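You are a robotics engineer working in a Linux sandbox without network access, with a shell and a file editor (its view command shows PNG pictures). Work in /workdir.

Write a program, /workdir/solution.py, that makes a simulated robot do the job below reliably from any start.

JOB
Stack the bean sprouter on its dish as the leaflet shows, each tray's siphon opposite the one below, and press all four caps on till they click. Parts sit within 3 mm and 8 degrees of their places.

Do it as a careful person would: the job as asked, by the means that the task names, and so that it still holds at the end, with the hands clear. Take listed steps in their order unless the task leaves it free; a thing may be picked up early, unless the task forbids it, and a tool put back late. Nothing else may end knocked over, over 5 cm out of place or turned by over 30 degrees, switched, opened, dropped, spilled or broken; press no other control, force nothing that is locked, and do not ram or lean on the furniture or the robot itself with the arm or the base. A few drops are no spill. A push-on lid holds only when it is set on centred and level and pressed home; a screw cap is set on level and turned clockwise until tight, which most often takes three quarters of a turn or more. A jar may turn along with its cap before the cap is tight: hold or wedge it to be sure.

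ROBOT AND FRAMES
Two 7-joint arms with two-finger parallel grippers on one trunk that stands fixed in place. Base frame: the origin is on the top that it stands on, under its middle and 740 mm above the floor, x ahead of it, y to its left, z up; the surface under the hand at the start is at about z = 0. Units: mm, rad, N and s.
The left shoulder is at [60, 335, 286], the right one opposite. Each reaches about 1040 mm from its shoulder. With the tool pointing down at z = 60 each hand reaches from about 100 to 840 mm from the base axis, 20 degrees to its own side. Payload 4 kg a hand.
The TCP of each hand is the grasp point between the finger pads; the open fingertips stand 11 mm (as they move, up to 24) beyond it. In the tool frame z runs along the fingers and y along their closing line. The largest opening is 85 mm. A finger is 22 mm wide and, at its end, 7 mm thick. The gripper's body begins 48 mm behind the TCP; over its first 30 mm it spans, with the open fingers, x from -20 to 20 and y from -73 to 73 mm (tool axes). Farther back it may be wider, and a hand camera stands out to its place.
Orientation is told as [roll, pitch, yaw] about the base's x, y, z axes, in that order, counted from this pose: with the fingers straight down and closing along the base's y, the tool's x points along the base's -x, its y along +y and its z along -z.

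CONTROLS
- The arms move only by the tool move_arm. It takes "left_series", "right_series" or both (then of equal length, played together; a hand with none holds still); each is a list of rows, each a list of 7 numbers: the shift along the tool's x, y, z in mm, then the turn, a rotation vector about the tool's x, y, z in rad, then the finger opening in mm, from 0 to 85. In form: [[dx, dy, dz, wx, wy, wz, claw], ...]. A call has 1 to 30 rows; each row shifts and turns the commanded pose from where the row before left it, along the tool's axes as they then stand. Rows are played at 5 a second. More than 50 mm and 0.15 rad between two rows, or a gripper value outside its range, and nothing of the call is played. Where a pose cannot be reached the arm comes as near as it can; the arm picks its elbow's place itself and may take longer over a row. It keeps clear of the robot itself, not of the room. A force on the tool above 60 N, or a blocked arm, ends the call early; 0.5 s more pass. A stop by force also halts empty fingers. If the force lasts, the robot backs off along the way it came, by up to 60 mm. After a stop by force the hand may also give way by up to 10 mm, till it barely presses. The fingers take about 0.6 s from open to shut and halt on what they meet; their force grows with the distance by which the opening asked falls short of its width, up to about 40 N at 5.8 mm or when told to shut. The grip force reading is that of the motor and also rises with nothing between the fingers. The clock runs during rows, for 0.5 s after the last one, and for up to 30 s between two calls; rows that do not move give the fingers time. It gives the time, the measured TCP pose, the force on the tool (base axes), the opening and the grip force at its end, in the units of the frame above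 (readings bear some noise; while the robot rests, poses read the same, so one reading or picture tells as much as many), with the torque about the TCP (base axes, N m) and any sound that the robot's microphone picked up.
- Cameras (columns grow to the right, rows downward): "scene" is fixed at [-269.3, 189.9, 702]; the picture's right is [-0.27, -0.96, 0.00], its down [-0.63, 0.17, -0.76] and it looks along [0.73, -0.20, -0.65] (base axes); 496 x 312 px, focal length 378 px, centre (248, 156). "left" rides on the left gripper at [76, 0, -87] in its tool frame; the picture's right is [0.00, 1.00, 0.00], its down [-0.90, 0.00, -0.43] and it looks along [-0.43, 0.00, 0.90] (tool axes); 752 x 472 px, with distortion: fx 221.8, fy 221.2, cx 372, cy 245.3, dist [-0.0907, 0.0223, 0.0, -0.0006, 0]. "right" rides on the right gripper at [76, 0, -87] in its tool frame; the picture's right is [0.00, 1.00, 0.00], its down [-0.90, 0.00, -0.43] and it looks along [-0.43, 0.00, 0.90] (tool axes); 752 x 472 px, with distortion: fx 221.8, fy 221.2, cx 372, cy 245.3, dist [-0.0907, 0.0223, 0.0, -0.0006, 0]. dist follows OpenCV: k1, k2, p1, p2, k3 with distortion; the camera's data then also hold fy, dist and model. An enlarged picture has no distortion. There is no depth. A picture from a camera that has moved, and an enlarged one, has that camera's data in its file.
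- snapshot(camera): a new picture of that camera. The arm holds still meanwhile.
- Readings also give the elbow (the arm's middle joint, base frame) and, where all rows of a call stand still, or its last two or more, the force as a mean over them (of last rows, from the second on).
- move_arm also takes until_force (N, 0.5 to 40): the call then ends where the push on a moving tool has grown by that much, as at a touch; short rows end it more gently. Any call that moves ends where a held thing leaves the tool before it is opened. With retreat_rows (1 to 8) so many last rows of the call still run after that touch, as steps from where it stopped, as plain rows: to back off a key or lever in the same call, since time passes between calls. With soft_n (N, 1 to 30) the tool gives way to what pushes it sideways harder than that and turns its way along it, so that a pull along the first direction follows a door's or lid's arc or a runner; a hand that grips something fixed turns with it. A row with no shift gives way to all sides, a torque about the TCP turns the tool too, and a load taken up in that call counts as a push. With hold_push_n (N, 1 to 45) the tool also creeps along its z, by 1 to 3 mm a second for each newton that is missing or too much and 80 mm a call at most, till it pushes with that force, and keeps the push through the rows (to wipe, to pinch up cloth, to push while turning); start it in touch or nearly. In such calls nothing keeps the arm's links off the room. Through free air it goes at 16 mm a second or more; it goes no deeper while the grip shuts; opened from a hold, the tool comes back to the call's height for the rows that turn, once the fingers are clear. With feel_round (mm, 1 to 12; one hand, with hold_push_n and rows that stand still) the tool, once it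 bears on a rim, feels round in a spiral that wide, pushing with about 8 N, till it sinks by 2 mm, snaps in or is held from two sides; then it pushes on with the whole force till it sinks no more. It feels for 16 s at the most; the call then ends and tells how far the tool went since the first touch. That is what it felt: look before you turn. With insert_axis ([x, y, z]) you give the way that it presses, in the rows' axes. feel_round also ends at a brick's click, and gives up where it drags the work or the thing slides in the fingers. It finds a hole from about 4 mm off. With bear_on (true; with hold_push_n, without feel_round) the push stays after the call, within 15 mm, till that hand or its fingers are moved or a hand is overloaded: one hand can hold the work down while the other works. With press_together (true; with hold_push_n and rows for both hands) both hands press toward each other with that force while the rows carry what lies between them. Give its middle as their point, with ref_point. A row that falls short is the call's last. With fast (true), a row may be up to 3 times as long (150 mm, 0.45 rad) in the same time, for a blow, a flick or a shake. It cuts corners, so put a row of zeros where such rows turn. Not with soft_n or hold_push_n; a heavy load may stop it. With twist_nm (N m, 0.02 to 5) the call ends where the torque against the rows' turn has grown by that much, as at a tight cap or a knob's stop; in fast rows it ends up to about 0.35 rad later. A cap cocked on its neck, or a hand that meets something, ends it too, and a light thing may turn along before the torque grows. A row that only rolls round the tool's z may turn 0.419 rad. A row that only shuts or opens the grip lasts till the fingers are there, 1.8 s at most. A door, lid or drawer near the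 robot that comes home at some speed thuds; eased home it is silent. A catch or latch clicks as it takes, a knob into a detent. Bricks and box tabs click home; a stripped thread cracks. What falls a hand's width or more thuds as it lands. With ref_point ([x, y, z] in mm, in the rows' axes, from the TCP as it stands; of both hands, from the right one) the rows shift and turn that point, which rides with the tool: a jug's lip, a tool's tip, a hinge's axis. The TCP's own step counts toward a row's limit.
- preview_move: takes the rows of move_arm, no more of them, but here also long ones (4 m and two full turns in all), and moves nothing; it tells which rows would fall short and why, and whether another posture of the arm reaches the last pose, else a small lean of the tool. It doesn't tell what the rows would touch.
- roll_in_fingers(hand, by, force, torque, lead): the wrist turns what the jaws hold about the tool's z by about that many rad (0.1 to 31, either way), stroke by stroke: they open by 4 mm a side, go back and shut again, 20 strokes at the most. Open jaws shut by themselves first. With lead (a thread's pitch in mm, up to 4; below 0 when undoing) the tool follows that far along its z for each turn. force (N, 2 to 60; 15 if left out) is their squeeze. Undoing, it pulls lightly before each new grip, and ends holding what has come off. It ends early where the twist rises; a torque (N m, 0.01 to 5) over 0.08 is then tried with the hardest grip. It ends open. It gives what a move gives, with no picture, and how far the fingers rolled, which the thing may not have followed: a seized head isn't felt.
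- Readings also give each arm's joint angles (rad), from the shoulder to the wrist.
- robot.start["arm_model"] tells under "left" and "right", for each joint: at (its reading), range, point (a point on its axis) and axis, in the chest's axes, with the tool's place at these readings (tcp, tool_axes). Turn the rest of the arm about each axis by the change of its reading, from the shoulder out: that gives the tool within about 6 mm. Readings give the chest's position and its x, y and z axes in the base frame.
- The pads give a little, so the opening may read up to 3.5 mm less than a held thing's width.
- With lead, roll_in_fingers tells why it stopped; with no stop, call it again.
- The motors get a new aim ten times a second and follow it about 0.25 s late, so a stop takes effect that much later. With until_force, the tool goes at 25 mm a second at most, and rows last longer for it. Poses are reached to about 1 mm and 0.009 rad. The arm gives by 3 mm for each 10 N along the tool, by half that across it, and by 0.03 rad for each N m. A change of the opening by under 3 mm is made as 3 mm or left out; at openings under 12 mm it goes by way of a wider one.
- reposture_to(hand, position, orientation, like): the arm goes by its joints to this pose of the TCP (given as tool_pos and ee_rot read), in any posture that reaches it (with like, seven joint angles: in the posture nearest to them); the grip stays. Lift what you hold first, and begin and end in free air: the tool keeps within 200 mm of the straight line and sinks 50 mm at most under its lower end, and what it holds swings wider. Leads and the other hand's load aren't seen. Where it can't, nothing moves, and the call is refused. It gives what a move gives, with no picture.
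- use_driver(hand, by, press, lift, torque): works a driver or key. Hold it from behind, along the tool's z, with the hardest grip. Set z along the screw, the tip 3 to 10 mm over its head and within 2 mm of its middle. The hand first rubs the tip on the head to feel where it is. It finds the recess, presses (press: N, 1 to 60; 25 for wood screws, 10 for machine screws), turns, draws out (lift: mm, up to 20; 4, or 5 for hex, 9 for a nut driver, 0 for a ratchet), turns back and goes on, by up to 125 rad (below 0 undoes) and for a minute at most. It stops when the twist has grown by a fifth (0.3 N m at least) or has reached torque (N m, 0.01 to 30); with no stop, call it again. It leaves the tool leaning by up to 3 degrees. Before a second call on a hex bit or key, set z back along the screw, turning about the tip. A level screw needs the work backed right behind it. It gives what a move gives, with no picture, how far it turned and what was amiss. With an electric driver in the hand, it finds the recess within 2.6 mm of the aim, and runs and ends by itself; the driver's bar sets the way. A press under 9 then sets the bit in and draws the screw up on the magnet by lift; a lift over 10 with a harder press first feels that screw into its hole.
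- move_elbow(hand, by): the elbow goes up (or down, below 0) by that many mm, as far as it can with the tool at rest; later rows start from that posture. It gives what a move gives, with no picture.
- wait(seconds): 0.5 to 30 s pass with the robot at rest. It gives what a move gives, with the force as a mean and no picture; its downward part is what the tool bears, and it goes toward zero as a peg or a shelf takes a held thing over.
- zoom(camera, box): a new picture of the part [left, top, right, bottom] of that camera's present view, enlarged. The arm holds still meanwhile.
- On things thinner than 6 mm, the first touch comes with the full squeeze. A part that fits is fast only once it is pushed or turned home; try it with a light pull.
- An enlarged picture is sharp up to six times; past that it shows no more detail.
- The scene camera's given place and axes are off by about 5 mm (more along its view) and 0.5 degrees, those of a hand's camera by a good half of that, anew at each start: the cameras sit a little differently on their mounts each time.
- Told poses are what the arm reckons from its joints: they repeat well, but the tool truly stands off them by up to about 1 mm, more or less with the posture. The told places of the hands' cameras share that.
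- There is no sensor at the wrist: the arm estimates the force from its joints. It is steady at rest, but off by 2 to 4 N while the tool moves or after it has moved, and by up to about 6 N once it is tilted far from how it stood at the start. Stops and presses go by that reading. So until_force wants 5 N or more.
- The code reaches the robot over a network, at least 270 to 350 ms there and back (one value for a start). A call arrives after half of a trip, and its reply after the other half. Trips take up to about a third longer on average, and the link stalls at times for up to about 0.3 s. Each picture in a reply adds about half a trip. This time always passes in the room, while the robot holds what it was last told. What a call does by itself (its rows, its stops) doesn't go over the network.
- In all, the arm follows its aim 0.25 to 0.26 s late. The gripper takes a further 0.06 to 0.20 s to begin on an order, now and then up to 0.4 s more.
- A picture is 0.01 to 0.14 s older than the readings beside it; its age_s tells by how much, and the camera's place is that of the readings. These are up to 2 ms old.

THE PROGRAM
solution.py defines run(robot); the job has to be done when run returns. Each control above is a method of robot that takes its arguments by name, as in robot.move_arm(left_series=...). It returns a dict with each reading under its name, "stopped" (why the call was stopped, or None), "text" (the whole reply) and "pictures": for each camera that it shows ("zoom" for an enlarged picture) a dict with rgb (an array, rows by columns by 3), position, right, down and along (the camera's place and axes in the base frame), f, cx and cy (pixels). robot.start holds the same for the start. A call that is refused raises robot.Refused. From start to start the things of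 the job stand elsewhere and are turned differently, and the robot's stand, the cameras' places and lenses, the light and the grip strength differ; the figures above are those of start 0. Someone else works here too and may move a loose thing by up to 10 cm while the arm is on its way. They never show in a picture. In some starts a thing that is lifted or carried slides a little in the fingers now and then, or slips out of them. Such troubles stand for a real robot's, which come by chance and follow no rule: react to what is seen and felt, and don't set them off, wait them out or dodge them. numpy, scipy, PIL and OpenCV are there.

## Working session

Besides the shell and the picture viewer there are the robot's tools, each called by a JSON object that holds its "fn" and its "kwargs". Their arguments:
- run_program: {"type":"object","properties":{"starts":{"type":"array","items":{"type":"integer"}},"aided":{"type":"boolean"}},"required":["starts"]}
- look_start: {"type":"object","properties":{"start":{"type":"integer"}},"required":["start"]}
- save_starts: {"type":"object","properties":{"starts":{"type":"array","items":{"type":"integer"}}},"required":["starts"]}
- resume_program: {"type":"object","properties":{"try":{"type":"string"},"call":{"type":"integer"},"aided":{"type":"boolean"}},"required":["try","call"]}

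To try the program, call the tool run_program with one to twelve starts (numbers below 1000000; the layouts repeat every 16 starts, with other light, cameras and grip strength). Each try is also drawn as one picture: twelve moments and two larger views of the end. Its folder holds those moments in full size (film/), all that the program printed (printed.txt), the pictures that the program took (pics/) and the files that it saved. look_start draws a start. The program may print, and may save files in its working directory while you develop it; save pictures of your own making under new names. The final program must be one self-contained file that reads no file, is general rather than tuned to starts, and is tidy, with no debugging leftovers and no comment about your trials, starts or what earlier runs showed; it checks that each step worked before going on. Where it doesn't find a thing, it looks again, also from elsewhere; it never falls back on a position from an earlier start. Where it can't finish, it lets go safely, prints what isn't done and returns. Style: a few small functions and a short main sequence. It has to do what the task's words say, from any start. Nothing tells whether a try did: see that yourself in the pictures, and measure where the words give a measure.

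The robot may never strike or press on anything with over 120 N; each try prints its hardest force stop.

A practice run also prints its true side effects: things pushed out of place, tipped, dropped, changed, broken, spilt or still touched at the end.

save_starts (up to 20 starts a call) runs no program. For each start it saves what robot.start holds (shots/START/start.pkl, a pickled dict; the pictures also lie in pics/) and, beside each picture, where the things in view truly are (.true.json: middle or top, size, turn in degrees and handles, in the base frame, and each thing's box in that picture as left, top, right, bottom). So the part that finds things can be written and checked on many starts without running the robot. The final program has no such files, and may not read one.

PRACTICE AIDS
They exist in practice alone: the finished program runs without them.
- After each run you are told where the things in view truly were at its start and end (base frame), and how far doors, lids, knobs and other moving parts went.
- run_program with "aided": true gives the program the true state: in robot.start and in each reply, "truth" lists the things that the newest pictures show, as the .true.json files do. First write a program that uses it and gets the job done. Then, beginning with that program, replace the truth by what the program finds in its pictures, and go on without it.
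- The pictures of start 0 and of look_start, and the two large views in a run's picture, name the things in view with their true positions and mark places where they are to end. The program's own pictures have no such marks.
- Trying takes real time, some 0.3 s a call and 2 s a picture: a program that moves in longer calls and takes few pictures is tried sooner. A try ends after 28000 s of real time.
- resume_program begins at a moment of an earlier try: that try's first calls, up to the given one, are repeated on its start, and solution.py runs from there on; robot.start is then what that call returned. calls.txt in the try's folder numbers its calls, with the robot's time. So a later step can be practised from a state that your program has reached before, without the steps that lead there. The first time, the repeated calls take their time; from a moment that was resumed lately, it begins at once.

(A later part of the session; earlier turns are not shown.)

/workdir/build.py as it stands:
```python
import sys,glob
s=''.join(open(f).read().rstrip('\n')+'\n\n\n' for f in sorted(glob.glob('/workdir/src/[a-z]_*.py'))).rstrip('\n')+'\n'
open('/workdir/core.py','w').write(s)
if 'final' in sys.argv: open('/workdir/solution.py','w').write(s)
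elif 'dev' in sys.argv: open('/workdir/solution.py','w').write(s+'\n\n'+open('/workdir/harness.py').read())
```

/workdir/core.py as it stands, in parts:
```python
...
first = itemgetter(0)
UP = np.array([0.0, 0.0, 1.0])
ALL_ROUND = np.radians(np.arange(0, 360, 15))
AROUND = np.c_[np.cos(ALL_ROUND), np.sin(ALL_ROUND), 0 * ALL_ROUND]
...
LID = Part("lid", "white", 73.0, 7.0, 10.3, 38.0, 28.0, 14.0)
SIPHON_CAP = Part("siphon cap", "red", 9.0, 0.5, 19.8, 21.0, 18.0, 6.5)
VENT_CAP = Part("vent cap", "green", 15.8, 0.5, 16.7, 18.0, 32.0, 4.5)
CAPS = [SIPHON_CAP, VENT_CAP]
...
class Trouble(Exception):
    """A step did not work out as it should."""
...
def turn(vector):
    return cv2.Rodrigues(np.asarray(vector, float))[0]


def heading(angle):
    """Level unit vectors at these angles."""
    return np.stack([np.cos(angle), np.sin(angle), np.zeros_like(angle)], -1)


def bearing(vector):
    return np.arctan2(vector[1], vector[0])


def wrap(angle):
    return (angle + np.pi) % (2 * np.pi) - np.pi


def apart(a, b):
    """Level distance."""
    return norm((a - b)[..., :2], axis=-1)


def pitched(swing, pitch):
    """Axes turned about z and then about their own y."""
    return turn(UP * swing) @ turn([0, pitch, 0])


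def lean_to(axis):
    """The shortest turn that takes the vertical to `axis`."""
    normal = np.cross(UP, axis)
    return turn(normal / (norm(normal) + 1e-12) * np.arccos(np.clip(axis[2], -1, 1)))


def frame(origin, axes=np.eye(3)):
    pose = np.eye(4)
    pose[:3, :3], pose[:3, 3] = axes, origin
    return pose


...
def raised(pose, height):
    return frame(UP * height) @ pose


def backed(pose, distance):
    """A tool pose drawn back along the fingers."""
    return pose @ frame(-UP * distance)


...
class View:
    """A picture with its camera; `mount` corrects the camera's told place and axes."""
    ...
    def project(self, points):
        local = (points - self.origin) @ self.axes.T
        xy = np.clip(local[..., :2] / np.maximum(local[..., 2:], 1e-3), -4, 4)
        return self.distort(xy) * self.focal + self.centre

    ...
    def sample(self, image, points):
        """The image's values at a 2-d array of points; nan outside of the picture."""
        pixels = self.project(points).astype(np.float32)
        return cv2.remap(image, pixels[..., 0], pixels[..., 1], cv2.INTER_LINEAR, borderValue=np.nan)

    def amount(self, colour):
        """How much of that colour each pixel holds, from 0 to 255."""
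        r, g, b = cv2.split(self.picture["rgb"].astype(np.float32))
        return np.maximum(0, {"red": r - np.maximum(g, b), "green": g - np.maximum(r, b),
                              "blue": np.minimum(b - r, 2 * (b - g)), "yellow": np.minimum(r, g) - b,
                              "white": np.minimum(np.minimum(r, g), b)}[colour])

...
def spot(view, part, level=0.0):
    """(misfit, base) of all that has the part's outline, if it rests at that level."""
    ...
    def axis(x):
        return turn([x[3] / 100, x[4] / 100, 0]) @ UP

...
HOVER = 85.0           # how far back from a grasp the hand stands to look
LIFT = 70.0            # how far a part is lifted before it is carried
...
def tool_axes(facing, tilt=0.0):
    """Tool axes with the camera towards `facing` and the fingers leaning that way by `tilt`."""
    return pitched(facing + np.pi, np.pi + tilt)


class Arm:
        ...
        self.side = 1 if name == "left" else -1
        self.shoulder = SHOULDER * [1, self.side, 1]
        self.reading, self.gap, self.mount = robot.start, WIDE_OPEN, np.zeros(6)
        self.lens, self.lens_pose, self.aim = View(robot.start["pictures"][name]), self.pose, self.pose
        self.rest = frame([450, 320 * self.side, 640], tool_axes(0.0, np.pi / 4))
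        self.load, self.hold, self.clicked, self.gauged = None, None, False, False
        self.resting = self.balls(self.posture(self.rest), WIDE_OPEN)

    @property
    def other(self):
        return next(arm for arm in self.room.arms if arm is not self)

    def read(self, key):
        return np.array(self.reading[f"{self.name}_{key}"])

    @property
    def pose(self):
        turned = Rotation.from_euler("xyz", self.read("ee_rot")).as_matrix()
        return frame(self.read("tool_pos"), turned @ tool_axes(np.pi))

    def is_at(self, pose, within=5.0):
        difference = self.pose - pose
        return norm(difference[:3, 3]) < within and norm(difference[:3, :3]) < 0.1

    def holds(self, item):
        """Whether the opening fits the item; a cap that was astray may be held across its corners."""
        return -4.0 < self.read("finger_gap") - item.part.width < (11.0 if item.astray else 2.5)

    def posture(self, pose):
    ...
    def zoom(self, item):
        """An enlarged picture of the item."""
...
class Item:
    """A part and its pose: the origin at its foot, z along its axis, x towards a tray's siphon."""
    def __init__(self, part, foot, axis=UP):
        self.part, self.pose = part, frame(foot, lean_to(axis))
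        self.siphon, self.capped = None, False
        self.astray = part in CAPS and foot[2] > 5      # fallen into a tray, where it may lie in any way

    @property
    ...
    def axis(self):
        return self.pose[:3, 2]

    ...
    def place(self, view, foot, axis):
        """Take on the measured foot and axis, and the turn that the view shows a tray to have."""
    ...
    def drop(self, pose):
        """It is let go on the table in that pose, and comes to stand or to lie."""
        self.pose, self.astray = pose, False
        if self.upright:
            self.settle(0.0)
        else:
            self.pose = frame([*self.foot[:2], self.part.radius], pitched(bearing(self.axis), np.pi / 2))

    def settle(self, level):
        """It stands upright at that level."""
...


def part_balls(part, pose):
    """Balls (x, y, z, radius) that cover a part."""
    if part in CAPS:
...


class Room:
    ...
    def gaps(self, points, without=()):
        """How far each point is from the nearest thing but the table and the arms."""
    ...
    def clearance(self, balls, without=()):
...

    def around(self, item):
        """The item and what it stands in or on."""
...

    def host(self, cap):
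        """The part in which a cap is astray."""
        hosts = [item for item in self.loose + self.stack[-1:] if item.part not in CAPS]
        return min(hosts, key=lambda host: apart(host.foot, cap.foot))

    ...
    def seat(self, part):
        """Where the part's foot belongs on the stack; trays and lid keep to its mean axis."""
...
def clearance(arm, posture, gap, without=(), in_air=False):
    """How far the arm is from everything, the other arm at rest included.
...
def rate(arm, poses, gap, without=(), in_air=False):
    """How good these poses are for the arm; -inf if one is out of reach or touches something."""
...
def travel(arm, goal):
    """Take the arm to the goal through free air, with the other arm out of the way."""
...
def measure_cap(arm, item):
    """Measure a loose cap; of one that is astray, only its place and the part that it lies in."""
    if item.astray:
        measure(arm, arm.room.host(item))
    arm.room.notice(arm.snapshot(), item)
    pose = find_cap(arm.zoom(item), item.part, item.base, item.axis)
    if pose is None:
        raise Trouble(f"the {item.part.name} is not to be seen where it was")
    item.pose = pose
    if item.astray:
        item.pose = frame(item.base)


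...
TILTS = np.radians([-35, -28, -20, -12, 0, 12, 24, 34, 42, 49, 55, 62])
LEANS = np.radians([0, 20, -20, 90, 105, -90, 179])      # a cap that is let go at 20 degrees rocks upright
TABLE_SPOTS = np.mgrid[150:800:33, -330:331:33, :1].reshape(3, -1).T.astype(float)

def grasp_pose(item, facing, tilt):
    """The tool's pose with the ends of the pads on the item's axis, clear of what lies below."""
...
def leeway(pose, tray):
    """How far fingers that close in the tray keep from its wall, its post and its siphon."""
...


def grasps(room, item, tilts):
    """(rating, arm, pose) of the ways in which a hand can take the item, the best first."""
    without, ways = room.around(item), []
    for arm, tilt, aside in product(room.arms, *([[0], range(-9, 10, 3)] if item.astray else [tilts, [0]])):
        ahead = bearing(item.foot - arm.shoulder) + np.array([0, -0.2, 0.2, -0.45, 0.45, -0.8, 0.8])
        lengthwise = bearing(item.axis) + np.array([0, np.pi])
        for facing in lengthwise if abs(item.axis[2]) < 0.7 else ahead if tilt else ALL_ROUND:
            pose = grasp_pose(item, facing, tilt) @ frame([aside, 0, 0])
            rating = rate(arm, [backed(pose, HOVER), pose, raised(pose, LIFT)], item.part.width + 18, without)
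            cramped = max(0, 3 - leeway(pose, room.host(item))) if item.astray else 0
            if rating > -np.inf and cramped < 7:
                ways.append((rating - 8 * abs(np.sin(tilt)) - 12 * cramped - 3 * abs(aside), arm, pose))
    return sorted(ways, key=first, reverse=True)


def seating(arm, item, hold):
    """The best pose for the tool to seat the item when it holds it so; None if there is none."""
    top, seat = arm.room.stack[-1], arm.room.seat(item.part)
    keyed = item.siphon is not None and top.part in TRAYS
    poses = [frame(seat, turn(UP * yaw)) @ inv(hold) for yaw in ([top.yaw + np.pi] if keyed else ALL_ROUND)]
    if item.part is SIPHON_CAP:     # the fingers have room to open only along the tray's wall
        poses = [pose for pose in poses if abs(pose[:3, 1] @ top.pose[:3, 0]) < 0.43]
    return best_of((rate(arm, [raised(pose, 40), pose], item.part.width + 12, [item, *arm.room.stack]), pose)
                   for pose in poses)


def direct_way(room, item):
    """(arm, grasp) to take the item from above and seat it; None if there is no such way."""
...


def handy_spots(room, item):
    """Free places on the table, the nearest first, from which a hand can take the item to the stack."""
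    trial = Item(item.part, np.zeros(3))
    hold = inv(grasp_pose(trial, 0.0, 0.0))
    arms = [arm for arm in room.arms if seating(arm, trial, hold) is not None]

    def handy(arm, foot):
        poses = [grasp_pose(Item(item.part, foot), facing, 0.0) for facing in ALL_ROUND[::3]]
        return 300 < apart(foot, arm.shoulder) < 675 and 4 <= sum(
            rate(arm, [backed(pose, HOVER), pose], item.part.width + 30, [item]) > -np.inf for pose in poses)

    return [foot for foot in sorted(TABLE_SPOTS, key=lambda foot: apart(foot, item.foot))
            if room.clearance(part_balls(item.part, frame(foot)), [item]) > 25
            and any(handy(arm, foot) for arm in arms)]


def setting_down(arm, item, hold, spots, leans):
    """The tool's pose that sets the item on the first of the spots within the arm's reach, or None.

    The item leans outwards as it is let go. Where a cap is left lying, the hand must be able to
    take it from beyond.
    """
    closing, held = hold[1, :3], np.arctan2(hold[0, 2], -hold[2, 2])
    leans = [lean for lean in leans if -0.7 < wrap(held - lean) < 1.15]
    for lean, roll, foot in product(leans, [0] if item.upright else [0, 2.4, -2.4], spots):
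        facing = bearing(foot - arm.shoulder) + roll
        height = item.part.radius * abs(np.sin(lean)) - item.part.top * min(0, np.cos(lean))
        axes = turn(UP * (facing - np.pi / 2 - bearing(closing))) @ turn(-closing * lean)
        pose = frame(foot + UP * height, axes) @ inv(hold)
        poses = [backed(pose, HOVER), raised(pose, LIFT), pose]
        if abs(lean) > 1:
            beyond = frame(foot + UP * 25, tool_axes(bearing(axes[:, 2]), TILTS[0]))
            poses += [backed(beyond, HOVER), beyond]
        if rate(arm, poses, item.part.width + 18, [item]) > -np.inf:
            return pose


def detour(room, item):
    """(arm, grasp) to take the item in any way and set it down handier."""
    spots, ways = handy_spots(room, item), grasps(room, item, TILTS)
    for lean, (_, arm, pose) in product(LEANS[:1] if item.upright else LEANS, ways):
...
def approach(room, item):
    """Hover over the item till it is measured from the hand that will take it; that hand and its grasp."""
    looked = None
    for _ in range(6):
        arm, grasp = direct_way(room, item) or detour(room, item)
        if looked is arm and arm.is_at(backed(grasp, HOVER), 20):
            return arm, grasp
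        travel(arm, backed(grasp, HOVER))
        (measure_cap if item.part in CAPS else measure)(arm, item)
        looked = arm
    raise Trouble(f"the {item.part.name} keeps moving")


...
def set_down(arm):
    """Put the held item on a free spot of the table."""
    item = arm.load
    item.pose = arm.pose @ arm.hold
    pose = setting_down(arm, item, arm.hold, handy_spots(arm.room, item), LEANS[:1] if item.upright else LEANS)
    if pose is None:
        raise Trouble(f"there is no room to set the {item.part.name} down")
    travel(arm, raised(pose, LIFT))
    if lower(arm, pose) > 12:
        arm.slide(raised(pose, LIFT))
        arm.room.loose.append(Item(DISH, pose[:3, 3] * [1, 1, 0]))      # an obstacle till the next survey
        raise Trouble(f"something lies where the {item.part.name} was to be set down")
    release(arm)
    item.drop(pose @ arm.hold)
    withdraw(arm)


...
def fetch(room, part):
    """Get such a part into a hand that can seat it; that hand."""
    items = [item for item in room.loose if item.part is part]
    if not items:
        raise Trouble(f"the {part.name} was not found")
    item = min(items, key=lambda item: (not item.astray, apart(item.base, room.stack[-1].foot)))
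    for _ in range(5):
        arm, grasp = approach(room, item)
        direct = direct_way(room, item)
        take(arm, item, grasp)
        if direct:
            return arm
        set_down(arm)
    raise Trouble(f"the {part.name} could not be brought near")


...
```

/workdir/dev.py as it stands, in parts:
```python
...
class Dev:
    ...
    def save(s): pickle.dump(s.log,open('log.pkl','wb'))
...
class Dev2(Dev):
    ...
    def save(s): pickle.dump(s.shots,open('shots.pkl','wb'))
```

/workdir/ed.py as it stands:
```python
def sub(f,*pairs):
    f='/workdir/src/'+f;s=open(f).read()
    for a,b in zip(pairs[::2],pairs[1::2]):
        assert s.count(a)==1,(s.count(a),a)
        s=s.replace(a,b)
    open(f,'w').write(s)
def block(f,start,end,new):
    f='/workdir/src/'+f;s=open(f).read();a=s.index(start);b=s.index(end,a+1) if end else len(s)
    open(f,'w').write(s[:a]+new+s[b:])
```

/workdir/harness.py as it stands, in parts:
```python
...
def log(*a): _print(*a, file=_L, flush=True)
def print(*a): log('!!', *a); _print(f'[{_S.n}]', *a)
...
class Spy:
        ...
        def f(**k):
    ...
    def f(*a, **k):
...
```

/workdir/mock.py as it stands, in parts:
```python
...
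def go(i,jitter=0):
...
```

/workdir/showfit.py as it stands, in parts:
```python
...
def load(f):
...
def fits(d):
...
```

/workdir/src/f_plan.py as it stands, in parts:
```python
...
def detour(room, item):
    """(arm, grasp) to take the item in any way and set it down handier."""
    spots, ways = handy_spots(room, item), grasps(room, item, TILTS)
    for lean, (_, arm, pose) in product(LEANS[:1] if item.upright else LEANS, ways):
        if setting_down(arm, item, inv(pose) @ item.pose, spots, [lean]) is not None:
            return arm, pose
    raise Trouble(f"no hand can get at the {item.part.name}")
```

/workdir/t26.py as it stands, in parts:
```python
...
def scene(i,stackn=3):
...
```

```bash
cd /workdir; cat > /tmp/e.py <<'EOF'
from ed import *
sub('c_arm.py','''        """Whether the opening fits the item; a cap that was astray may be held across its corners."""
        return -4.0 < self.read("finger_gap") - item.part.width < (11.0 if item.astray else 2.5)
''','''        """Whether the opening fits the item; a cap that was astray may be held by its ends or corners."""
        width, top = item.part.width, item.part.top
        least, most = (min(width, top), width + 8.5) if item.astray else (width, width)
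        return least - 4.0 < self.read("finger_gap") < most + 2.5
''')
sub('d_room.py','''        self.astray = part in CAPS and foot[2] > 5      # fallen into a tray, where it may lie in any way
''','''        self.astray = self.in_tray      # a cap in a tight place, to be got out however it lies
''','''    @property
    def base(self):''','''    @property
    def in_tray(self):
        return self.part in CAPS and self.base[2] > 5

    @property
    def base(self):''','''        """It is let go on the table in that pose, and comes to stand or to lie."""
        self.pose, self.astray = pose, False
        if self.upright:
            self.settle(0.0)
        else:
''','''        """It is let go on the table in that pose, and comes to stand or to lie."""
        self.pose, self.astray = pose, False
        if self.upright:
            self.settle(0.0)
        elif self.axis[2] > -0.7:
''','''        """The part in which a cap is astray."""''','''        """The part into which a cap has fallen."""''')
sub('e_move.py','''    """Measure a loose cap; of one that is astray, only its place and the part that it lies in."""
    if item.astray:
''','''    """Measure a loose cap, and the part that it may lie in; of a cap that is astray, only its place."""
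    if item.in_tray:
''')
sub('f_plan.py','''LEANS = np.radians([0, 20, -20, 90, 105, -90, 179])      # a cap that is let go at 20 degrees rocks upright
''','''LEANS = np.radians([0, 20, -20, 90, -90, 120, -120, -105, 105, 179])      # at which a cap may be let go
''')
block('f_plan.py','def grasps(','def seating(','''def grasps(room, item, tilts):
    """(rating, arm, pose) of the ways in which a hand can take the item, the best first."""
    without, ways, asides = room.around(item), [], [0]
    if item.astray:
        tilts, asides = [0] if item.in_tray else [0, -0.35, 0.35], range(-9, 10, 3)
    for arm, tilt, aside in product(room.arms, tilts, asides):
        facings = ALL_ROUND
        if abs(item.axis[2]) < 0.7:
            facings = bearing(item.axis) + np.array([0, np.pi])
        elif tilt and not item.astray:
            facings = bearing(item.foot - arm.shoulder) + np.array([0, -0.2, 0.2, -0.45, 0.45, -0.8, 0.8])
        for facing in facings:
            pose = grasp_pose(item, facing, tilt) @ frame([aside, 0, 0])
            rating = rate(arm, [backed(pose, HOVER), pose, raised(pose, LIFT)], item.part.width + 18, without)
            cramped = max(0, 3 - leeway(pose, room.host(item))) if item.in_tray else 0
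            if rating > -np.inf and cramped < 7:
                ways.append((rating - 8 * abs(np.sin(tilt)) - 12 * cramped - 3 * abs(aside), arm, pose))
    return sorted(ways, key=first, reverse=True)


''')
block('f_plan.py','def handy_spots(',None,'''def handy_spots(room, item):
    """Free places from which a hand can take the item to the stack, the near and roomy ones first."""
    trial = Item(item.part, np.zeros(3))
    hold = inv(grasp_pose(trial, 0.0, 0.0))
    arms = [arm for arm in room.arms if seating(arm, trial, hold) is not None]

    def handy(arm, foot):
        poses = [grasp_pose(Item(item.part, foot), facing, 0.0) for facing in ALL_ROUND[::3]]
        return 300 < apart(foot, arm.shoulder) < 675 and 4 <= sum(
            rate(arm, [backed(pose, HOVER), pose], item.part.width + 30, [item]) > -np.inf for pose in poses)

    spots = [(room.clearance(part_balls(item.part, frame(foot)), [item]), foot) for foot in TABLE_SPOTS]
    spots.sort(key=lambda spot: apart(spot[1], item.foot) - (6 * min(spot[0], 60) if item.part in CAPS else 0))
    return [foot for spare, foot in spots if spare > 25 and any(handy(arm, foot) for arm in arms)]


def leans_for(item):
    """The leans at which to let the item go so that it rocks upright, lies down or stays as it is."""
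    tipping = np.pi - np.arctan2(2 * item.part.radius, item.part.top) - 0.2
    return [0.0] if item.upright else [lean for lean in LEANS if not tipping < abs(lean) < 3]


def setting_down(arm, item, hold, spots, leans):
    """The tool's pose that sets the item on the first of the spots within the arm's reach, or None.

    The item leans outwards as it is let go. Where a toppled cap is left as it was, the hand must
    be able to take it from beyond, so as to turn it next time.
    """
    closing, held = hold[1, :3], np.arctan2(hold[0, 2], -hold[2, 2])
    leans = [lean for lean in leans if -0.7 < wrap(held - lean) < 1.15]
    for lean, roll, foot in product(leans, [0] if item.upright else [0, 2.4, -2.4], spots):
        facing = bearing(foot - arm.shoulder) + roll
        height = item.part.radius * abs(np.sin(lean)) - item.part.top * min(0, np.cos(lean))
        axes = turn(UP * (facing - np.pi / 2 - bearing(closing))) @ turn(-closing * lean)
        pose = frame(foot + UP * height, axes) @ inv(hold)
        poses = [backed(pose, HOVER), raised(pose, LIFT), pose]
        if not item.upright and np.cos(lean) < item.axis[2] + 0.3:
            beyond = frame(foot + UP * 25, tool_axes(bearing(axes[:, 2]), TILTS[0]))
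            poses += [backed(beyond, HOVER), beyond]
        if rate(arm, poses, item.part.width + 18, [item]) > -np.inf:
            return pose


def detour(room, item):
    """(arm, grasp) to take the item in any way and set it down handier."""
    spots, ways = handy_spots(room, item), grasps(room, item, TILTS)
    for lean, (_, arm, pose) in product(leans_for(item), ways):
        if setting_down(arm, item, inv(pose) @ item.pose, spots, [lean]) is not None:
            return arm, pose
    if item.part in CAPS and not item.astray:
        item.pose, item.astray = frame(item.base), True
        return detour(room, item)
    raise Trouble(f"no hand can get at the {item.part.name}")
''')
sub('g_job.py','handy_spots(arm.room, item), LEANS[:1] if item.upright else LEANS)','handy_spots(arm.room, item), leans_for(item))',
'''    for _ in range(6):
        arm, grasp = direct_way(room, item) or detour(room, item)
        if looked is arm and arm.is_at(backed(grasp, HOVER), 20):
            return arm, grasp
        travel(arm, backed(grasp, HOVER))
''','''    for looks in range(7):
        arm, grasp = direct_way(room, item) or detour(room, item)
        if looked is arm and arm.is_at(backed(grasp, HOVER), 20):
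            return arm, grasp
        travel(arm, backed(grasp, HOVER))
        if looked is arm and looks > 3:
            return arm, grasp
''','''    for _ in range(5):
        arm, grasp = approach''','''    for _ in range(6):
        arm, grasp = approach''')
EOF
PYTHONPATH=. python3 /tmp/e.py && python3 build.py dev
cat > t27.py <<'EOF'
"""Monte Carlo of toppled caps: how many regrasps till direct"""
from mock import *
import core
from t26 import scene
def trial(i,part,state,rng,near):
    room=scene(i,3 if part is VENT_CAP else int(rng.integers(1,4)))
    if part is VENT_CAP:
        it=next(x for x in room.loose if x.part is LID);room.loose.remove(it);it.pose=frame(room.seat(LID));room.stack.append(it)
        room.loose=[]
    while True:
        xy=room.stack[0].foot[:2]+heading(rng.uniform(0,6.28))[:2]*(79+part.radius+rng.uniform(0,20) if near else rng.uniform(110,380))
        if 120<xy[0]<800 and abs(xy[1])<450 and room.gaps(np.array([[*xy,8.]]))[0]>part.radius-1: break
    item=Item(part,np.array([*xy,0.]))
    if state=='inv': item.pose=frame([*xy,part.top],pitched(0,np.pi))
    if state=='lie':
        ax=pitched(rng.uniform(0,6.28),np.pi/2);item.pose=frame(np.array([*xy,part.radius])-ax[:,2]*part.top/2,ax)
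    room.loose.append(item);out=[];t0=time.process_time()
    for k in range(7):
        if direct_way(room,item): out.append('OK');break
        true=item.pose.copy()
        try: arm,g=detour(room,item)
        except Trouble as t: out.append('FAIL');break
        astray=item.astray;hold=inv(g)@item.pose;th=inv(g)@true
        p=setting_down(arm,item,hold,handy_spots(room,item),leans_for(item))
        out.append('%s%s t%.0f>%.0f z%.1f'%(arm.name[0],'A' if astray else '',np.degrees(np.arccos(np.clip(-g[2,2],-1,1))),np.degrees(np.arccos(np.clip(-p[2,2],-1,1))),(p@hold)[2,2]))
        item.drop(p@(th if astray else hold))
    else: out.append('LOOP')
    print(i,part.name[:3],state,xy.round(),room.stack[0].foot[:2].round(),len(room.stack),' | '.join(out),'cpu %.0f'%(time.process_time()-t0),flush=True)
seed=int(sys.argv[1]);rng=np.random.default_rng(seed)
for i in range(16):
    for part,state,near in ([(SIPHON_CAP,'inv',0),(VENT_CAP,'inv',0),(SIPHON_CAP,'lie',1)] if seed%2 else [(VENT_CAP,'lie',0),(SIPHON_CAP,'lie',0),(VENT_CAP,'lie',1)]): trial(i,part,state,rng,near)
EOF
(OMP_NUM_THREADS=1 timeout 550 python3 t27.py 1 > m1.txt 2>&1 &  OMP_NUM_THREADS=1 timeout 550 python3 t27.py 2 > m2.txt 2>&1; wait); cat m1.txt m2.txt | cut -c1-170
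```

```text
0 sip inv [ 653. -108.] [511. -62.] 3 r t0>60 z-0.5 | l t28>62 z1.0 | OK cpu 6
0 ven inv [ 695. -124.] [511. -62.] 5 l t42>33 z-0.3 | r t28>62 z1.0 | OK cpu 7
0 sip lie [419. -14.] [511. -62.] 3 r t28>62 z1.0 | OK cpu 3
1 sip inv [789.  99.] [480.  45.] 3 r t55>35 z0.0 | l t28>62 z1.0 | OK cpu 6
1 ven inv [287.  -2.] [480.  45.] 5 l t28>62 z0.0 | r t28>62 z1.0 | OK cpu 7
1 sip lie [503. -46.] [480.  45.] 3 rA t20>20 z1.0 | r t28>62 z1.0 | OK cpu 8
2 sip inv [362. 161.] [497.  67.] 4 r t55>35 z0.0 | l t28>62 z1.0 | OK cpu 7
2 ven inv [473. 378.] [497.  67.] 5 l t28>62 z-0.0 | l t0>0 z0.0 | l t28>62 z1.0 | OK cpu 10
2 sip lie [478. 163.] [497.  67.] 2 lA t0>0 z1.0 | l t28>62 z1.0 | OK cpu 7
3 sip inv [ 161. -107.] [202. 146.] 4 l t28>62 z0.0 | l t0>0 z0.0 | l t28>62 z1.0 | OK cpu 6
3 ven inv [176. 297.] [202. 146.] 5 l t35>55 z-0.0 | r t28>42 z0.9 | OK cpu 5
3 sip lie [298. 127.] [202. 146.] 4 lA t20>20 z1.0 | l t12>58 z0.9 | OK cpu 7
4 sip inv [ 395. -174.] [350.  97.] 3 r t28>62 z0.0 | r t24>24 z-0.0 | r t28>62 z1.0 | OK cpu 9
4 ven inv [454.  37.] [350.  97.] 5 l t28>62 z-0.0 | r t28>62 z1.0 | OK cpu 6
4 sip lie [254.  80.] [350.  97.] 3 l t28>28 z0.0 | r t28>62 z1.0 | OK cpu 5
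5 sip inv [ 383. -122.] [221.  94.] 3 r t28>62 z0.0 | l t28>62 z1.0 | OK cpu 6
5 ven inv [200. 430.] [221.  94.] 5 l t28>62 z0.0 | r t28>62 z1.0 | OK cpu 6
5 sip lie [123.  88.] [221.  94.] 3 rA t20>20 z1.0 | r t12>58 z0.9 | OK cpu 8
6 sip inv [ 310. -356.] [186. -89.] 2 l t55>35 z0.0 | r t20>50 z0.9 | OK cpu 4
6 ven inv [ 223. -246.] [186. -89.] 5 r t28>62 z0.0 | l t12>58 z0.9 | OK cpu 5
6 sip lie [ 215. -176.] [186. -89.] 2 lA t0>0 z1.0 | l t28>62 z1.0 | OK cpu 5
7 sip inv [735. -38.] [451. -51.] 2 r t55>35 z0.0 | l t28>62 z1.0 | OK cpu 5
7 ven inv [417. 114.] [451. -51.] 5 l t28>62 z0.0 | l t0>0 z0.0 | l t28>62 z1.0 | OK cpu 10
7 sip lie [ 384. -130.] [451. -51.] 4 lA t20>20 z1.0 | l t12>12 z-0.0 | l t28>62 z1.0 | OK cpu 12
8 sip inv [183. 191.] [421.  65.] 4 l t28>62 z-0.0 | r t35>55 z1.0 | OK cpu 6
8 ven inv [430. 383.] [421.  65.] 5 l t28>62 z-0.0 | r t28>62 z1.0 | OK cpu 7
8 sip lie [446. 167.] [421.  65.] 2 rA t0>0 z1.0 | l t28>62 z1.0 | OK cpu 7
9 sip inv [559. 234.] [451.  52.] 4 l t24>36 z-0.5 | r t28>62 z1.0 | OK cpu 6
9 ven inv [330. 323.] [451.  52.] 5 l t28>62 z0.0 | r t28>62 z1.0 | OK cpu 6
9 sip lie [492. 139.] [451.  52.] 4 lA t20>20 z1.0 | l t12>58 z0.9 | OK cpu 8
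10 sip inv [327.  69.] [449.   3.] 3 r t0>60 z-0.5 | r t0>0 z0.0 | r t28>62 z1.0 | OK cpu 9
10 ven inv [ 306. -155.] [449.   3.] 5 r t28>62 z-0.0 | r t0>0 z0.0 | r t28>62 z1.0 | OK cpu 11
10 sip lie [433. -97.] [449.   3.] 2 rA t0>0 z1.0 | r t12>58 z0.9 | OK cpu 7
11 sip inv [222. 280.] [214. 101.] 4 l t28>62 z-0.0 | l t24>24 z-0.0 | l t28>62 z1.0 | OK cpu 11
11 ven inv [375. 181.] [214. 101.] 5 l t28>62 z0.0 | r t28>62 z1.0 | OK cpu 7
11 sip lie [222.  -0.] [214. 101.] 4 lA t20>20 z1.0 | l t0>0 z-0.0 | l t28>62 z1.0 | OK cpu 13
12 sip inv [229.  42.] [483. -96.] 2 r t12>48 z-0.5 | r t12>12 z0.0 | r t28>62 z1.0 | OK cpu 7
12 ven inv [225. -22.] [483. -96.] 5 r t28>62 z0.0 | r t12>12 z-0.0 | r t28>62 z1.0 | OK cpu 11
12 sip lie [ 537. -183.] [483. -96.] 3 r t24>24 z0.0 | r t28>62 z1.0 | OK cpu 6
13 sip inv [259. 211.] [205.  32.] 2 l t28>62 z0.0 | r t28>62 z1.0 | OK cpu 5
13 ven inv [128. 211.] [205.  32.] 5 l t35>55 z-0.0 | l t24>24 z-0.0 | l t28>62 z1.0 | OK cpu 10
13 sip lie [220. -71.] [205.  32.] 3 l t28>62 z1.0 | OK cpu 3
14 sip inv [705. -64.] [448.  83.] 4 r t55>35 z-0.0 | l t28>62 z1.0 | OK cpu 7
14 ven inv [318.  83.] [448.  83.] 5 r t35>55 z-0.0 | r t0>0 z0.0 | r t28>62 z1.0 | OK cpu 11
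14 sip lie [356.  90.] [448.  83.] 3 rA t20>20 z1.0 | l t28>62 z1.0 | OK cpu 8
15 sip inv [ 547. -182.] [506.   3.] 4 r t28>62 z0.0 | r t0>0 z0.0 | r t28>62 z1.0 | OK cpu 9
15 ven inv [ 535. -247.] [506.   3.] 5 r t28>62 z0.0 | r t0>0 z0.0 | r t28>62 z1.0 | OK cpu 10
15 sip lie [570.  90.] [506.   3.] 3 lA t20>20 z1.0 | l t0>0 z0.0 | l t12>58 z0.9 | OK cpu 10
0 ven lie [497. 128.] [511. -62.] 5 l t0>0 z0.0 | l t28>62 z1.0 | OK cpu 7
0 sip lie [559.  53.] [511. -62.] 3 l t28>62 z1.0 | OK cpu 3
0 ven lie [ 453. -151.] [511. -62.] 5 l t12>12 z0.0 | l t28>62 z1.0 | OK cpu 7
1 ven lie [216. 165.] [480.  45.] 5 r t24>24 z0.0 | r t28>62 z1.0 | OK cpu 7
1 sip lie [ 231. -230.] [480.  45.] 2 l t12>58 z0.9 | OK cpu 3
1 ven lie [404. 108.] [480.  45.] 5 r t12>58 z0.9 | OK cpu 3
2 ven lie [147.  43.] [497.  67.] 5 l t28>62 z1.0 | OK cpu 3
2 sip lie [707. -43.] [497.  67.] 4 r t28>62 z1.0 | OK cpu 3
2 ven lie [573. 127.] [497.  67.] 5 lA t20>20 z1.0 | l t12>58 z0.9 | OK cpu 9
3 ven lie [421. -49.] [202. 146.] 5 l t12>58 z0.9 | OK cpu 2
3 sip lie [349. -28.] [202. 146.] 2 l t28>62 z1.0 | OK cpu 2
3 ven lie [146. 235.] [202. 146.] 5 FAIL cpu 2
4 ven lie [447. 168.] [350.  97.] 5 l t24>24 z-0.0 | l t28>62 z1.0 | OK cpu 5
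4 sip lie [214. 187.] [350.  97.] 3 r t12>58 z0.9 | OK cpu 3
4 ven lie [395. 194.] [350.  97.] 5 l t28>62 z1.0 | OK cpu 3
5 ven lie [553. 136.] [221.  94.] 5 r t55>34 z-1.0 | r t28>61 z0.0 | l t28>62 z1.0 | OK cpu 11
5 sip lie [509. -27.] [221.  94.] 3 l t28>62 z1.0 | OK cpu 3
5 ven lie [143.  24.] [221.  94.] 5 lA t20>20 z1.0 | l t12>12 z0.0 | l t28>62 z1.0 | OK cpu 13
6 ven lie [229. 204.] [186. -89.] 5 r t28>62 z1.0 | OK cpu 3
6 sip lie [ 210. -200.] [186. -89.] 2 l t12>12 z0.0 | l t28>62 z1.0 | OK cpu 3
6 ven lie [297. -82.] [186. -89.] 5 r t28>62 z1.0 | OK cpu 3
7 ven lie [266.  15.] [451. -51.] 5 r t12>58 z0.9 | OK cpu 3
7 sip lie [290.  83.] [451. -51.] 2 r t28>62 z1.0 | OK cpu 3
7 ven lie [548. -46.] [451. -51.] 5 rA t20>20 z1.0 | r t12>12 z0.0 | r t28>62 z1.0 | OK cpu 13
8 ven lie [243. 135.] [421.  65.] 5 l t28>62 z1.0 | OK cpu 3
8 sip lie [128. -57.] [421.  65.] 2 r t28>62 z1.0 | OK cpu 2
8 ven lie [463. 160.] [421.  65.] 5 l t20>20 z0.0 | l t28>62 z1.0 | OK cpu 7
9 ven lie [484. -67.] [451.  52.] 5 rA t20>20 z1.0 | r t12>12 z0.0 | r t28>62 z1.0 | OK cpu 12
9 sip lie [350. -35.] [451.  52.] 2 r t12>12 z0.0 | l t28>62 z1.0 | OK cpu 4
9 ven lie [376. -18.] [451.  52.] 5 lA t20>20 z1.0 | l t28>62 z1.0 | OK cpu 9
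10 ven lie [ 560. -311.] [449.   3.] 5 r t20>50 z0.9 | OK cpu 4
10 sip lie [140. 211.] [449.   3.] 3 r t28>62 z1.0 | OK cpu 3
10 ven lie [543. -17.] [449.   3.] 5 rA t20>20 z1.0 | r t12>58 z0.9 | OK cpu 10
11 ven lie [305. 343.] [214. 101.] 5 l t35>55 z1.0 | OK cpu 3
11 sip lie [301. 169.] [214. 101.] 4 lA t20>20 z1.0 | l t12>58 z0.9 | OK cpu 9
11 ven lie [167.  14.] [214. 101.] 5 lA t20>20 z1.0 | r t12>58 z0.9 | OK cpu 9
12 ven lie [160. -25.] [483. -96.] 5 r t28>62 z1.0 | OK cpu 3
12 sip lie [ 648. -157.] [483. -96.] 2 r t28>62 z1.0 | OK cpu 2
12 ven lie [414. -12.] [483. -96.] 5 rA t20>20 z1.0 | l t12>12 z-0.0 | l t28>62 z1.0 | OK cpu 13
13 ven lie [340. -79.] [205.  32.] 5 r t28>62 z1.0 | OK cpu 3
13 sip lie [497. -43.] [205.  32.] 4 r t28>62 z1.0 | OK cpu 3
13 ven lie [303.  15.] [205.  32.] 5 lA t20>20 z1.0 | r t28>62 z1.0 | OK cpu 9
14 ven lie [281. 172.] [448.  83.] 5 l t28>62 z1.0 | OK cpu 4
14 sip lie [ 341. -135.] [448.  83.] 2 rA t0>0 z1.0 | l t28>62 z1.0 | OK cpu 7
14 ven lie [439. -29.] [448.  83.] 5 l t28>28 z-0.0 | r t35>55 z1.0 | OK cpu 8
15 ven lie [549. 124.] [506.   3.] 5 l t24>24 z0.0 | l t28>62 z1.0 | OK cpu 8
15 sip lie [617. -23.] [506.   3.] 4 r t28>62 z1.0 | OK cpu 3
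15 ven lie [ 490. -109.] [506.   3.] 5 r t20>20 z0.0 | r t28>62 z1.0 | OK cpu 8
```

```bash
cd /workdir; cat > /tmp/e.py <<'EOF'
from ed import *
sub('f_plan.py','''LEANS = np.radians([0, 20, -20, 90, -90, 120, -120, -105, 105, 179])      # at which a cap may be let go
''','''LEANS = np.radians([0, 20, -20, 90, -90, 179])      # a cap that is let go at 20 degrees rocks upright
''','product(leans_for(item), ways)','product(LEANS[:1] if item.upright else LEANS, ways)')
block('f_plan.py','def leans_for(','def setting_down(','')
sub('g_job.py','leans_for(item))','LEANS[:1] if item.upright else LEANS)')
EOF
PYTHONPATH=. python3 /tmp/e.py && python3 build.py dev; sed -i 's/leans_for(item)/LEANS[:1] if item.upright else LEANS/; s/\[(SIPHON_CAP,.inv.,0),(VENT_CAP,.inv.,0),(SIPHON_CAP,.lie.,1)\]/[(SIPHON_CAP,"inv",0),(VENT_CAP,"inv",0)]/' t27.py
(OMP_NUM_THREADS=1 timeout 550 python3 t27.py 1 > m1.txt 2>&1 &  OMP_NUM_THREADS=1 timeout 550 python3 t27.py 3 > m2.txt 2>&1; wait); cat m1.txt m2.txt | awk -F'|' '{print NF}' | sort | uniq -c;  cat m1.txt m2.txt | grep -E 'z-1|FAIL|LOOP|Err|A t' | cut -c1-170
python3 lg.py 029_start40 140 170; ls runs/029_start40/pics | sed -n 1,200p | tr '\n' ' ' | cut -c1-1500
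```

```text
     34 3
     29 4
      1 5
0 sip inv [ 653. -108.] [511. -62.] 3 r t0>1 z-1.0 | r t28>61 z0.0 | l t28>62 z1.0 | OK cpu 9
0 ven inv [ 695. -124.] [511. -62.] 5 r t0>1 z-1.0 | r t28>61 z0.0 | l t28>62 z1.0 | OK cpu 11
9 sip inv [ 673. -214.] [451.  52.] 4 rA t20>20 z1.0 | r t28>62 z-0.0 | l t28>62 z1.0 | OK cpu 11
3 sip inv [144. 332.] [202. 146.] 3 rA t20>20 z1.0 | l t28>62 z-0.0 | r t20>50 z0.9 | OK cpu 9
6 sip inv [ 156. -255.] [186. -89.] 3 r t35>34 z-1.0 | l t12>13 z-1.0 | r t35>53 z0.0 | l t28>62 z1.0 | OK cpu 8
8 sip inv [233. 213.] [421.  65.] 3 rA t0>0 z1.0 | l t28>62 z-0.0 | r t35>55 z1.0 | OK cpu 11
 140 t288 move r [380.0 89.5 177.1] [-0. -0. 2.36] F [0.1 0.1 0.5] g 0.0 29.0
 141 t290 move r [380.1 89.2 212.0] [-0. -0. 2.36] F [-0.5 -0.9 0.8] g 85.1 0.0
> approach blue tray[561.36 404.73 0. ]
 142 t293 repo r [510.0 -98.1 441.5] [-0.29 0.27 2.72] F [-1.5 -0.3 -0.9] g 85.1 0.1
 143 t296 repo r [449.1 -320.6 640.2] [0. 0.78 3.14] F [0.8 2.8 -1.5] g 85.1 0.0
 144 t299 repo l [576.7 359.8 400.6] [ 0.02 0.39 -3.01] F [0.0 0.7 0.4] g 85.1 0.0
 145 t301 repo l [560.7 404.8 131.2] [ 0. -0. -2.88] F [0.8 0.1 1.5] g 85.1 0.0
 fit blue tray from [567.28 403.57 0. ] to [565.9 402.95 0.45] axis [ 0.18 -0.02] share 1.00
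 find_siphon (([575.28 447.16 24.43]) (78.0) (45.19))
> take left blue tray[565.9 402.95 0. ] [565.9 402.95 46.3 ]
 148 t304 move l [565.8 403.0 101.1] [ 0. 0. -2.88] F [0.2 0.4 2.0] g 38.0 0.2
 149 t307 move l [566.5 402.9 47.4] [ 0. 0. -2.88] F [0.6 0.1 -0.1] g 38.0 0.1 U
 150 t309 move l [566.4 402.8 47.3] [ 0. 0. -2.88] F [0.3 0.3 0.0] g 20.1 35.7
 151 t312 move l [567.0 402.8 118.4] [ 0. 0. -2.88] F [-0.4 -0.4 -1.4] g 20.1 36.0
> stack_on left
> line_up left
 152 t315 repo l [388.6 296.9 118.5] [0. 0. 2.47] F [0.9 2.4 -1.0] g 20.1 35.7
 153 t317 repo l [500.4 230.7 178.2] [-0. 0. 1.99] F [-0.5 2.2 -1.0] g 20.1 36.3
 154 t319 repo l [566.2 148.7 252.2] [ 0.01 -0. 1.52] F [0.8 1.1 -0.8] g 20.1 35.8
 fit yellow tray from [417.07 67.1 67.2 ] to [416.64 67.42 67.81] axis [0. 0.] share 0.86
 157 t323 repo l [415.2 66.4 203.0] [ 0. -0. 1.52] F [1.8 0.3 -1.1] g 20.1 36.0
 fit blue tray from [415.32 67.03 155.7 ] to [414.94 66.91 156.18] axis [ 0.09 -0.43] share 0.68
 find_siphon (([450.46 39.28 179.91]) (-37.9) (45.0))
> lower left [416.3 66.9 152.13]
 159 t326 move l [416.2 66.6 174.4] [0. 0. 1.65] F [-0.7 -0.7 0.2] g 20.1 35.7 U
 160 t329 move l [416.5 66.7 154.3] [0. 0. 1.65] F [-0.2 2.0 0.3] g 20.1 35.6 U STOP13
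 short by 2.2
 161 t331 move l [416.7 66.6 154.4] [0. 0. 1.65] F [0.1 1.8 0.2] g 31.5 0.0
 162 t333 move l [416.4 67.1 204.5] [-0. 0. 1.65] F [0.1 0.4 0.2] g 31.5 0.1
 163 t335 move l [415.9 67.5 239.5] [0. 0. 1.65] F [0.3 1.7 -0.1] g 85.1 0.1
 fit blue tray from [416.38 66.95 107.47] to [416.6 66.4 105.1] axis [-0.23 -0.01] share 1.00
 find_siphon (([458.16 49.06 129.27]) (-22.6) (45.03))
!! Trouble: the blue tray does not sit right.
> free_hands
> survey
 166 t340 repo l [399.8 270.1 400.5] [0. 0. 3.14] F [1.4 1.3 0.2] g 85.1 0.0
 168 t343 repo l [450.4 319.7 639.6] [ 0. 0.78 -3.14] F [2.7 0.5 -0.4] g 85.1 0.0
 169 t345 repo r [399.6 -269.5 399.8] [ 0.01 0. -3.14] F [1.0 0.3 -0.2] g 85.1 0.1
000_left.json 000_left.png 000_right.json 000_right.png 000_scene.json 000_scene.png 003_left.json 003_left.png 004_right.json 004_right.png 007_left.json 007_left.png 010_left.json 010_left.png 013_right.json 013_right.png 016_right.json 016_right.png 021_left.json 021_left.png 022_zoom.json 022_zoom.png 025_zoom.json 025_zoom.png 028_zoom.json 028_zoom.png 031_zoom.json 031_zoom.png 033_zoom.json 033_zoom.png 040_right.json 040_right.png 041_zoom.json 041_zoom.png 044_zoom.json 044_zoom.png 047_zoom.json 047_zoom.png 050_zoom.json 050_zoom.png 052_zoom.json 052_zoom.png 059_left.json 059_left.png 060_zoom.json 060_zoom.png 070_left.json 070_left.png 071_zoom.json 071_zoom.png 074_zoom.json 074_zoom.png 081_left.json 081_left.png 082_zoom.json 082_zoom.png 084_left.json 084_left.png 086_zoom.json 086_zoom.png 095_left.json 095_left.png 096_zoom.json 096_zoom.png 098_zoom.json 098_zoom.png 117_right.json 117_right.png 118_zoom.json 118_zoom.png 120_right.json 120_right.png 121_zoom.json 121_zoom.png 129_right.json 129_right.png 130_zoom.json 130_zoom.png 133_zoom.json 133_zoom.png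 139_right.json 139_right.png 140_zoom.json 140_zoom.png 144_right.json 144_right.png 145_zoom.json 145_zoom.png 154_right.json 154_right.png 155_zoom.json 155_zoom.png 156_zoom.json 156_zoom.png 179_left.json 179_left.png 180_zoom.json 180_zoom.png 189_left.json 189_left.png 190_zoom.json 190_zoom.png 192_zoom.json 192_zoom.png 199_left.json 199_left.png 200_zoom.json 200_zoom.png 202_left.json 202_
```

```bash
cd /workdir; cat > t28.py <<'EOF'
import sys,pickle,glob,json,numpy as np
from core import *
from PIL import Image
run,n=sys.argv[1],int(sys.argv[2])
F=pickle.load(open(f'runs/{run}/fits.pkl','rb'));f=next(x for x in F if x['n']==n)
for j in sorted(glob.glob(f'runs/{run}/pics/*zoom.json')):
    d=json.load(open(j))
    if abs(d['f']-f['pic']['f'])<1e-2 and abs(d['cx']-f['pic']['cx'])<.1 and norm(np.array(d['position'])-f['pic']['position'])<.2: break
else: raise SystemExit('none')
print(j);pic=dict(f['pic'],rgb=np.array(Image.open(j[:-4]+'png').convert('RGB')));v=View(pic);v.origin,v.axes=f['origin'],f['axes']
part=next(p for p in TRAYS if p.name==f['part']);foot,axis,_=f['out'];im=pic['rgb'].copy()
for a in sys.argv[3:]:
    p=v.project(foot+(45*heading(np.radians(float(a)))+24*UP+6*AROUND)@lean_to(axis).T)
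    for q in p: cv2.circle(im,tuple(int(x) for x in q),1,(255,0,0),-1)
Image.fromarray(im).save('/tmp/a.png');print(im.shape)
EOF
python3 t28.py 029_start40 158 -37.9 -30
```

```text
runs/029_start40/pics/192_zoom.json
(472, 752, 3)
```

View /tmp/a.png

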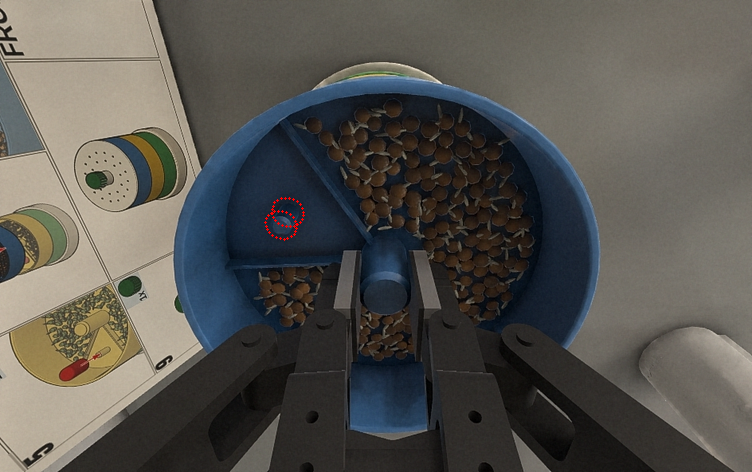

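```bash
cd /workdir; cat >> t28.py <<'EOF'
c=v.project(foot+(45*heading(np.radians(float(sys.argv[3])))+24*UP)@lean_to(axis).T).astype(int)
crop=lambda I:cv2.resize(I[c[1]-40:c[1]+40,c[0]-40:c[0]+40],None,fx=5,fy=5,interpolation=cv2.INTER_CUBIC)
am=v.amount(part.colour);br=v.brightness
g=lambda I:np.repeat(np.clip(crop(I)/crop(I).max()*255,0,255)[...,None],3,2).astype(np.uint8)
Image.fromarray(np.hstack([np.clip(crop(pic['rgb'])*2.,0,255).astype(np.uint8),g(am),g(br)])).save('/tmp/a.png')
fr=lean_to(axis);ring=heading(np.linspace(0,2*np.pi,48,endpoint=False))@fr.T
for name,image in (('amount',np.log(am+10)),('bright',np.log(br+10))):
  out=[]
  for a in np.arange(-42,-24,1.):
    ce=foot+(45*heading(np.radians(a))+24*UP)@fr.T
    i,o=(v.sample(image,ce[None,None]+r*ring) for r in (3.4,4.5));out.append('%d:%.2f'%(a,np.sqrt(np.clip(i-o,0,.5)).mean()))
  print(name,*out)
EOF
python3 t28.py 029_start40 158 -34
```

```text
runs/029_start40/pics/192_zoom.json
(472, 752, 3)
amount -42:0.08 -41:0.14 -40:0.18 -39:0.30 -38:0.40 -37:0.36 -36:0.34 -35:0.32 -34:0.28 -33:0.24 -32:0.26 -31:0.32 -30:0.36 -29:0.28 -28:0.19 -27:0.14 -26:0.10 -25:0.07
bright -42:0.05 -41:0.08 -40:0.11 -39:0.20 -38:0.27 -37:0.32 -36:0.28 -35:0.31 -34:0.29 -33:0.25 -32:0.28 -31:0.44 -30:0.56 -29:0.31 -28:0.17 -27:0.13 -26:0.11 -25:0.07
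```

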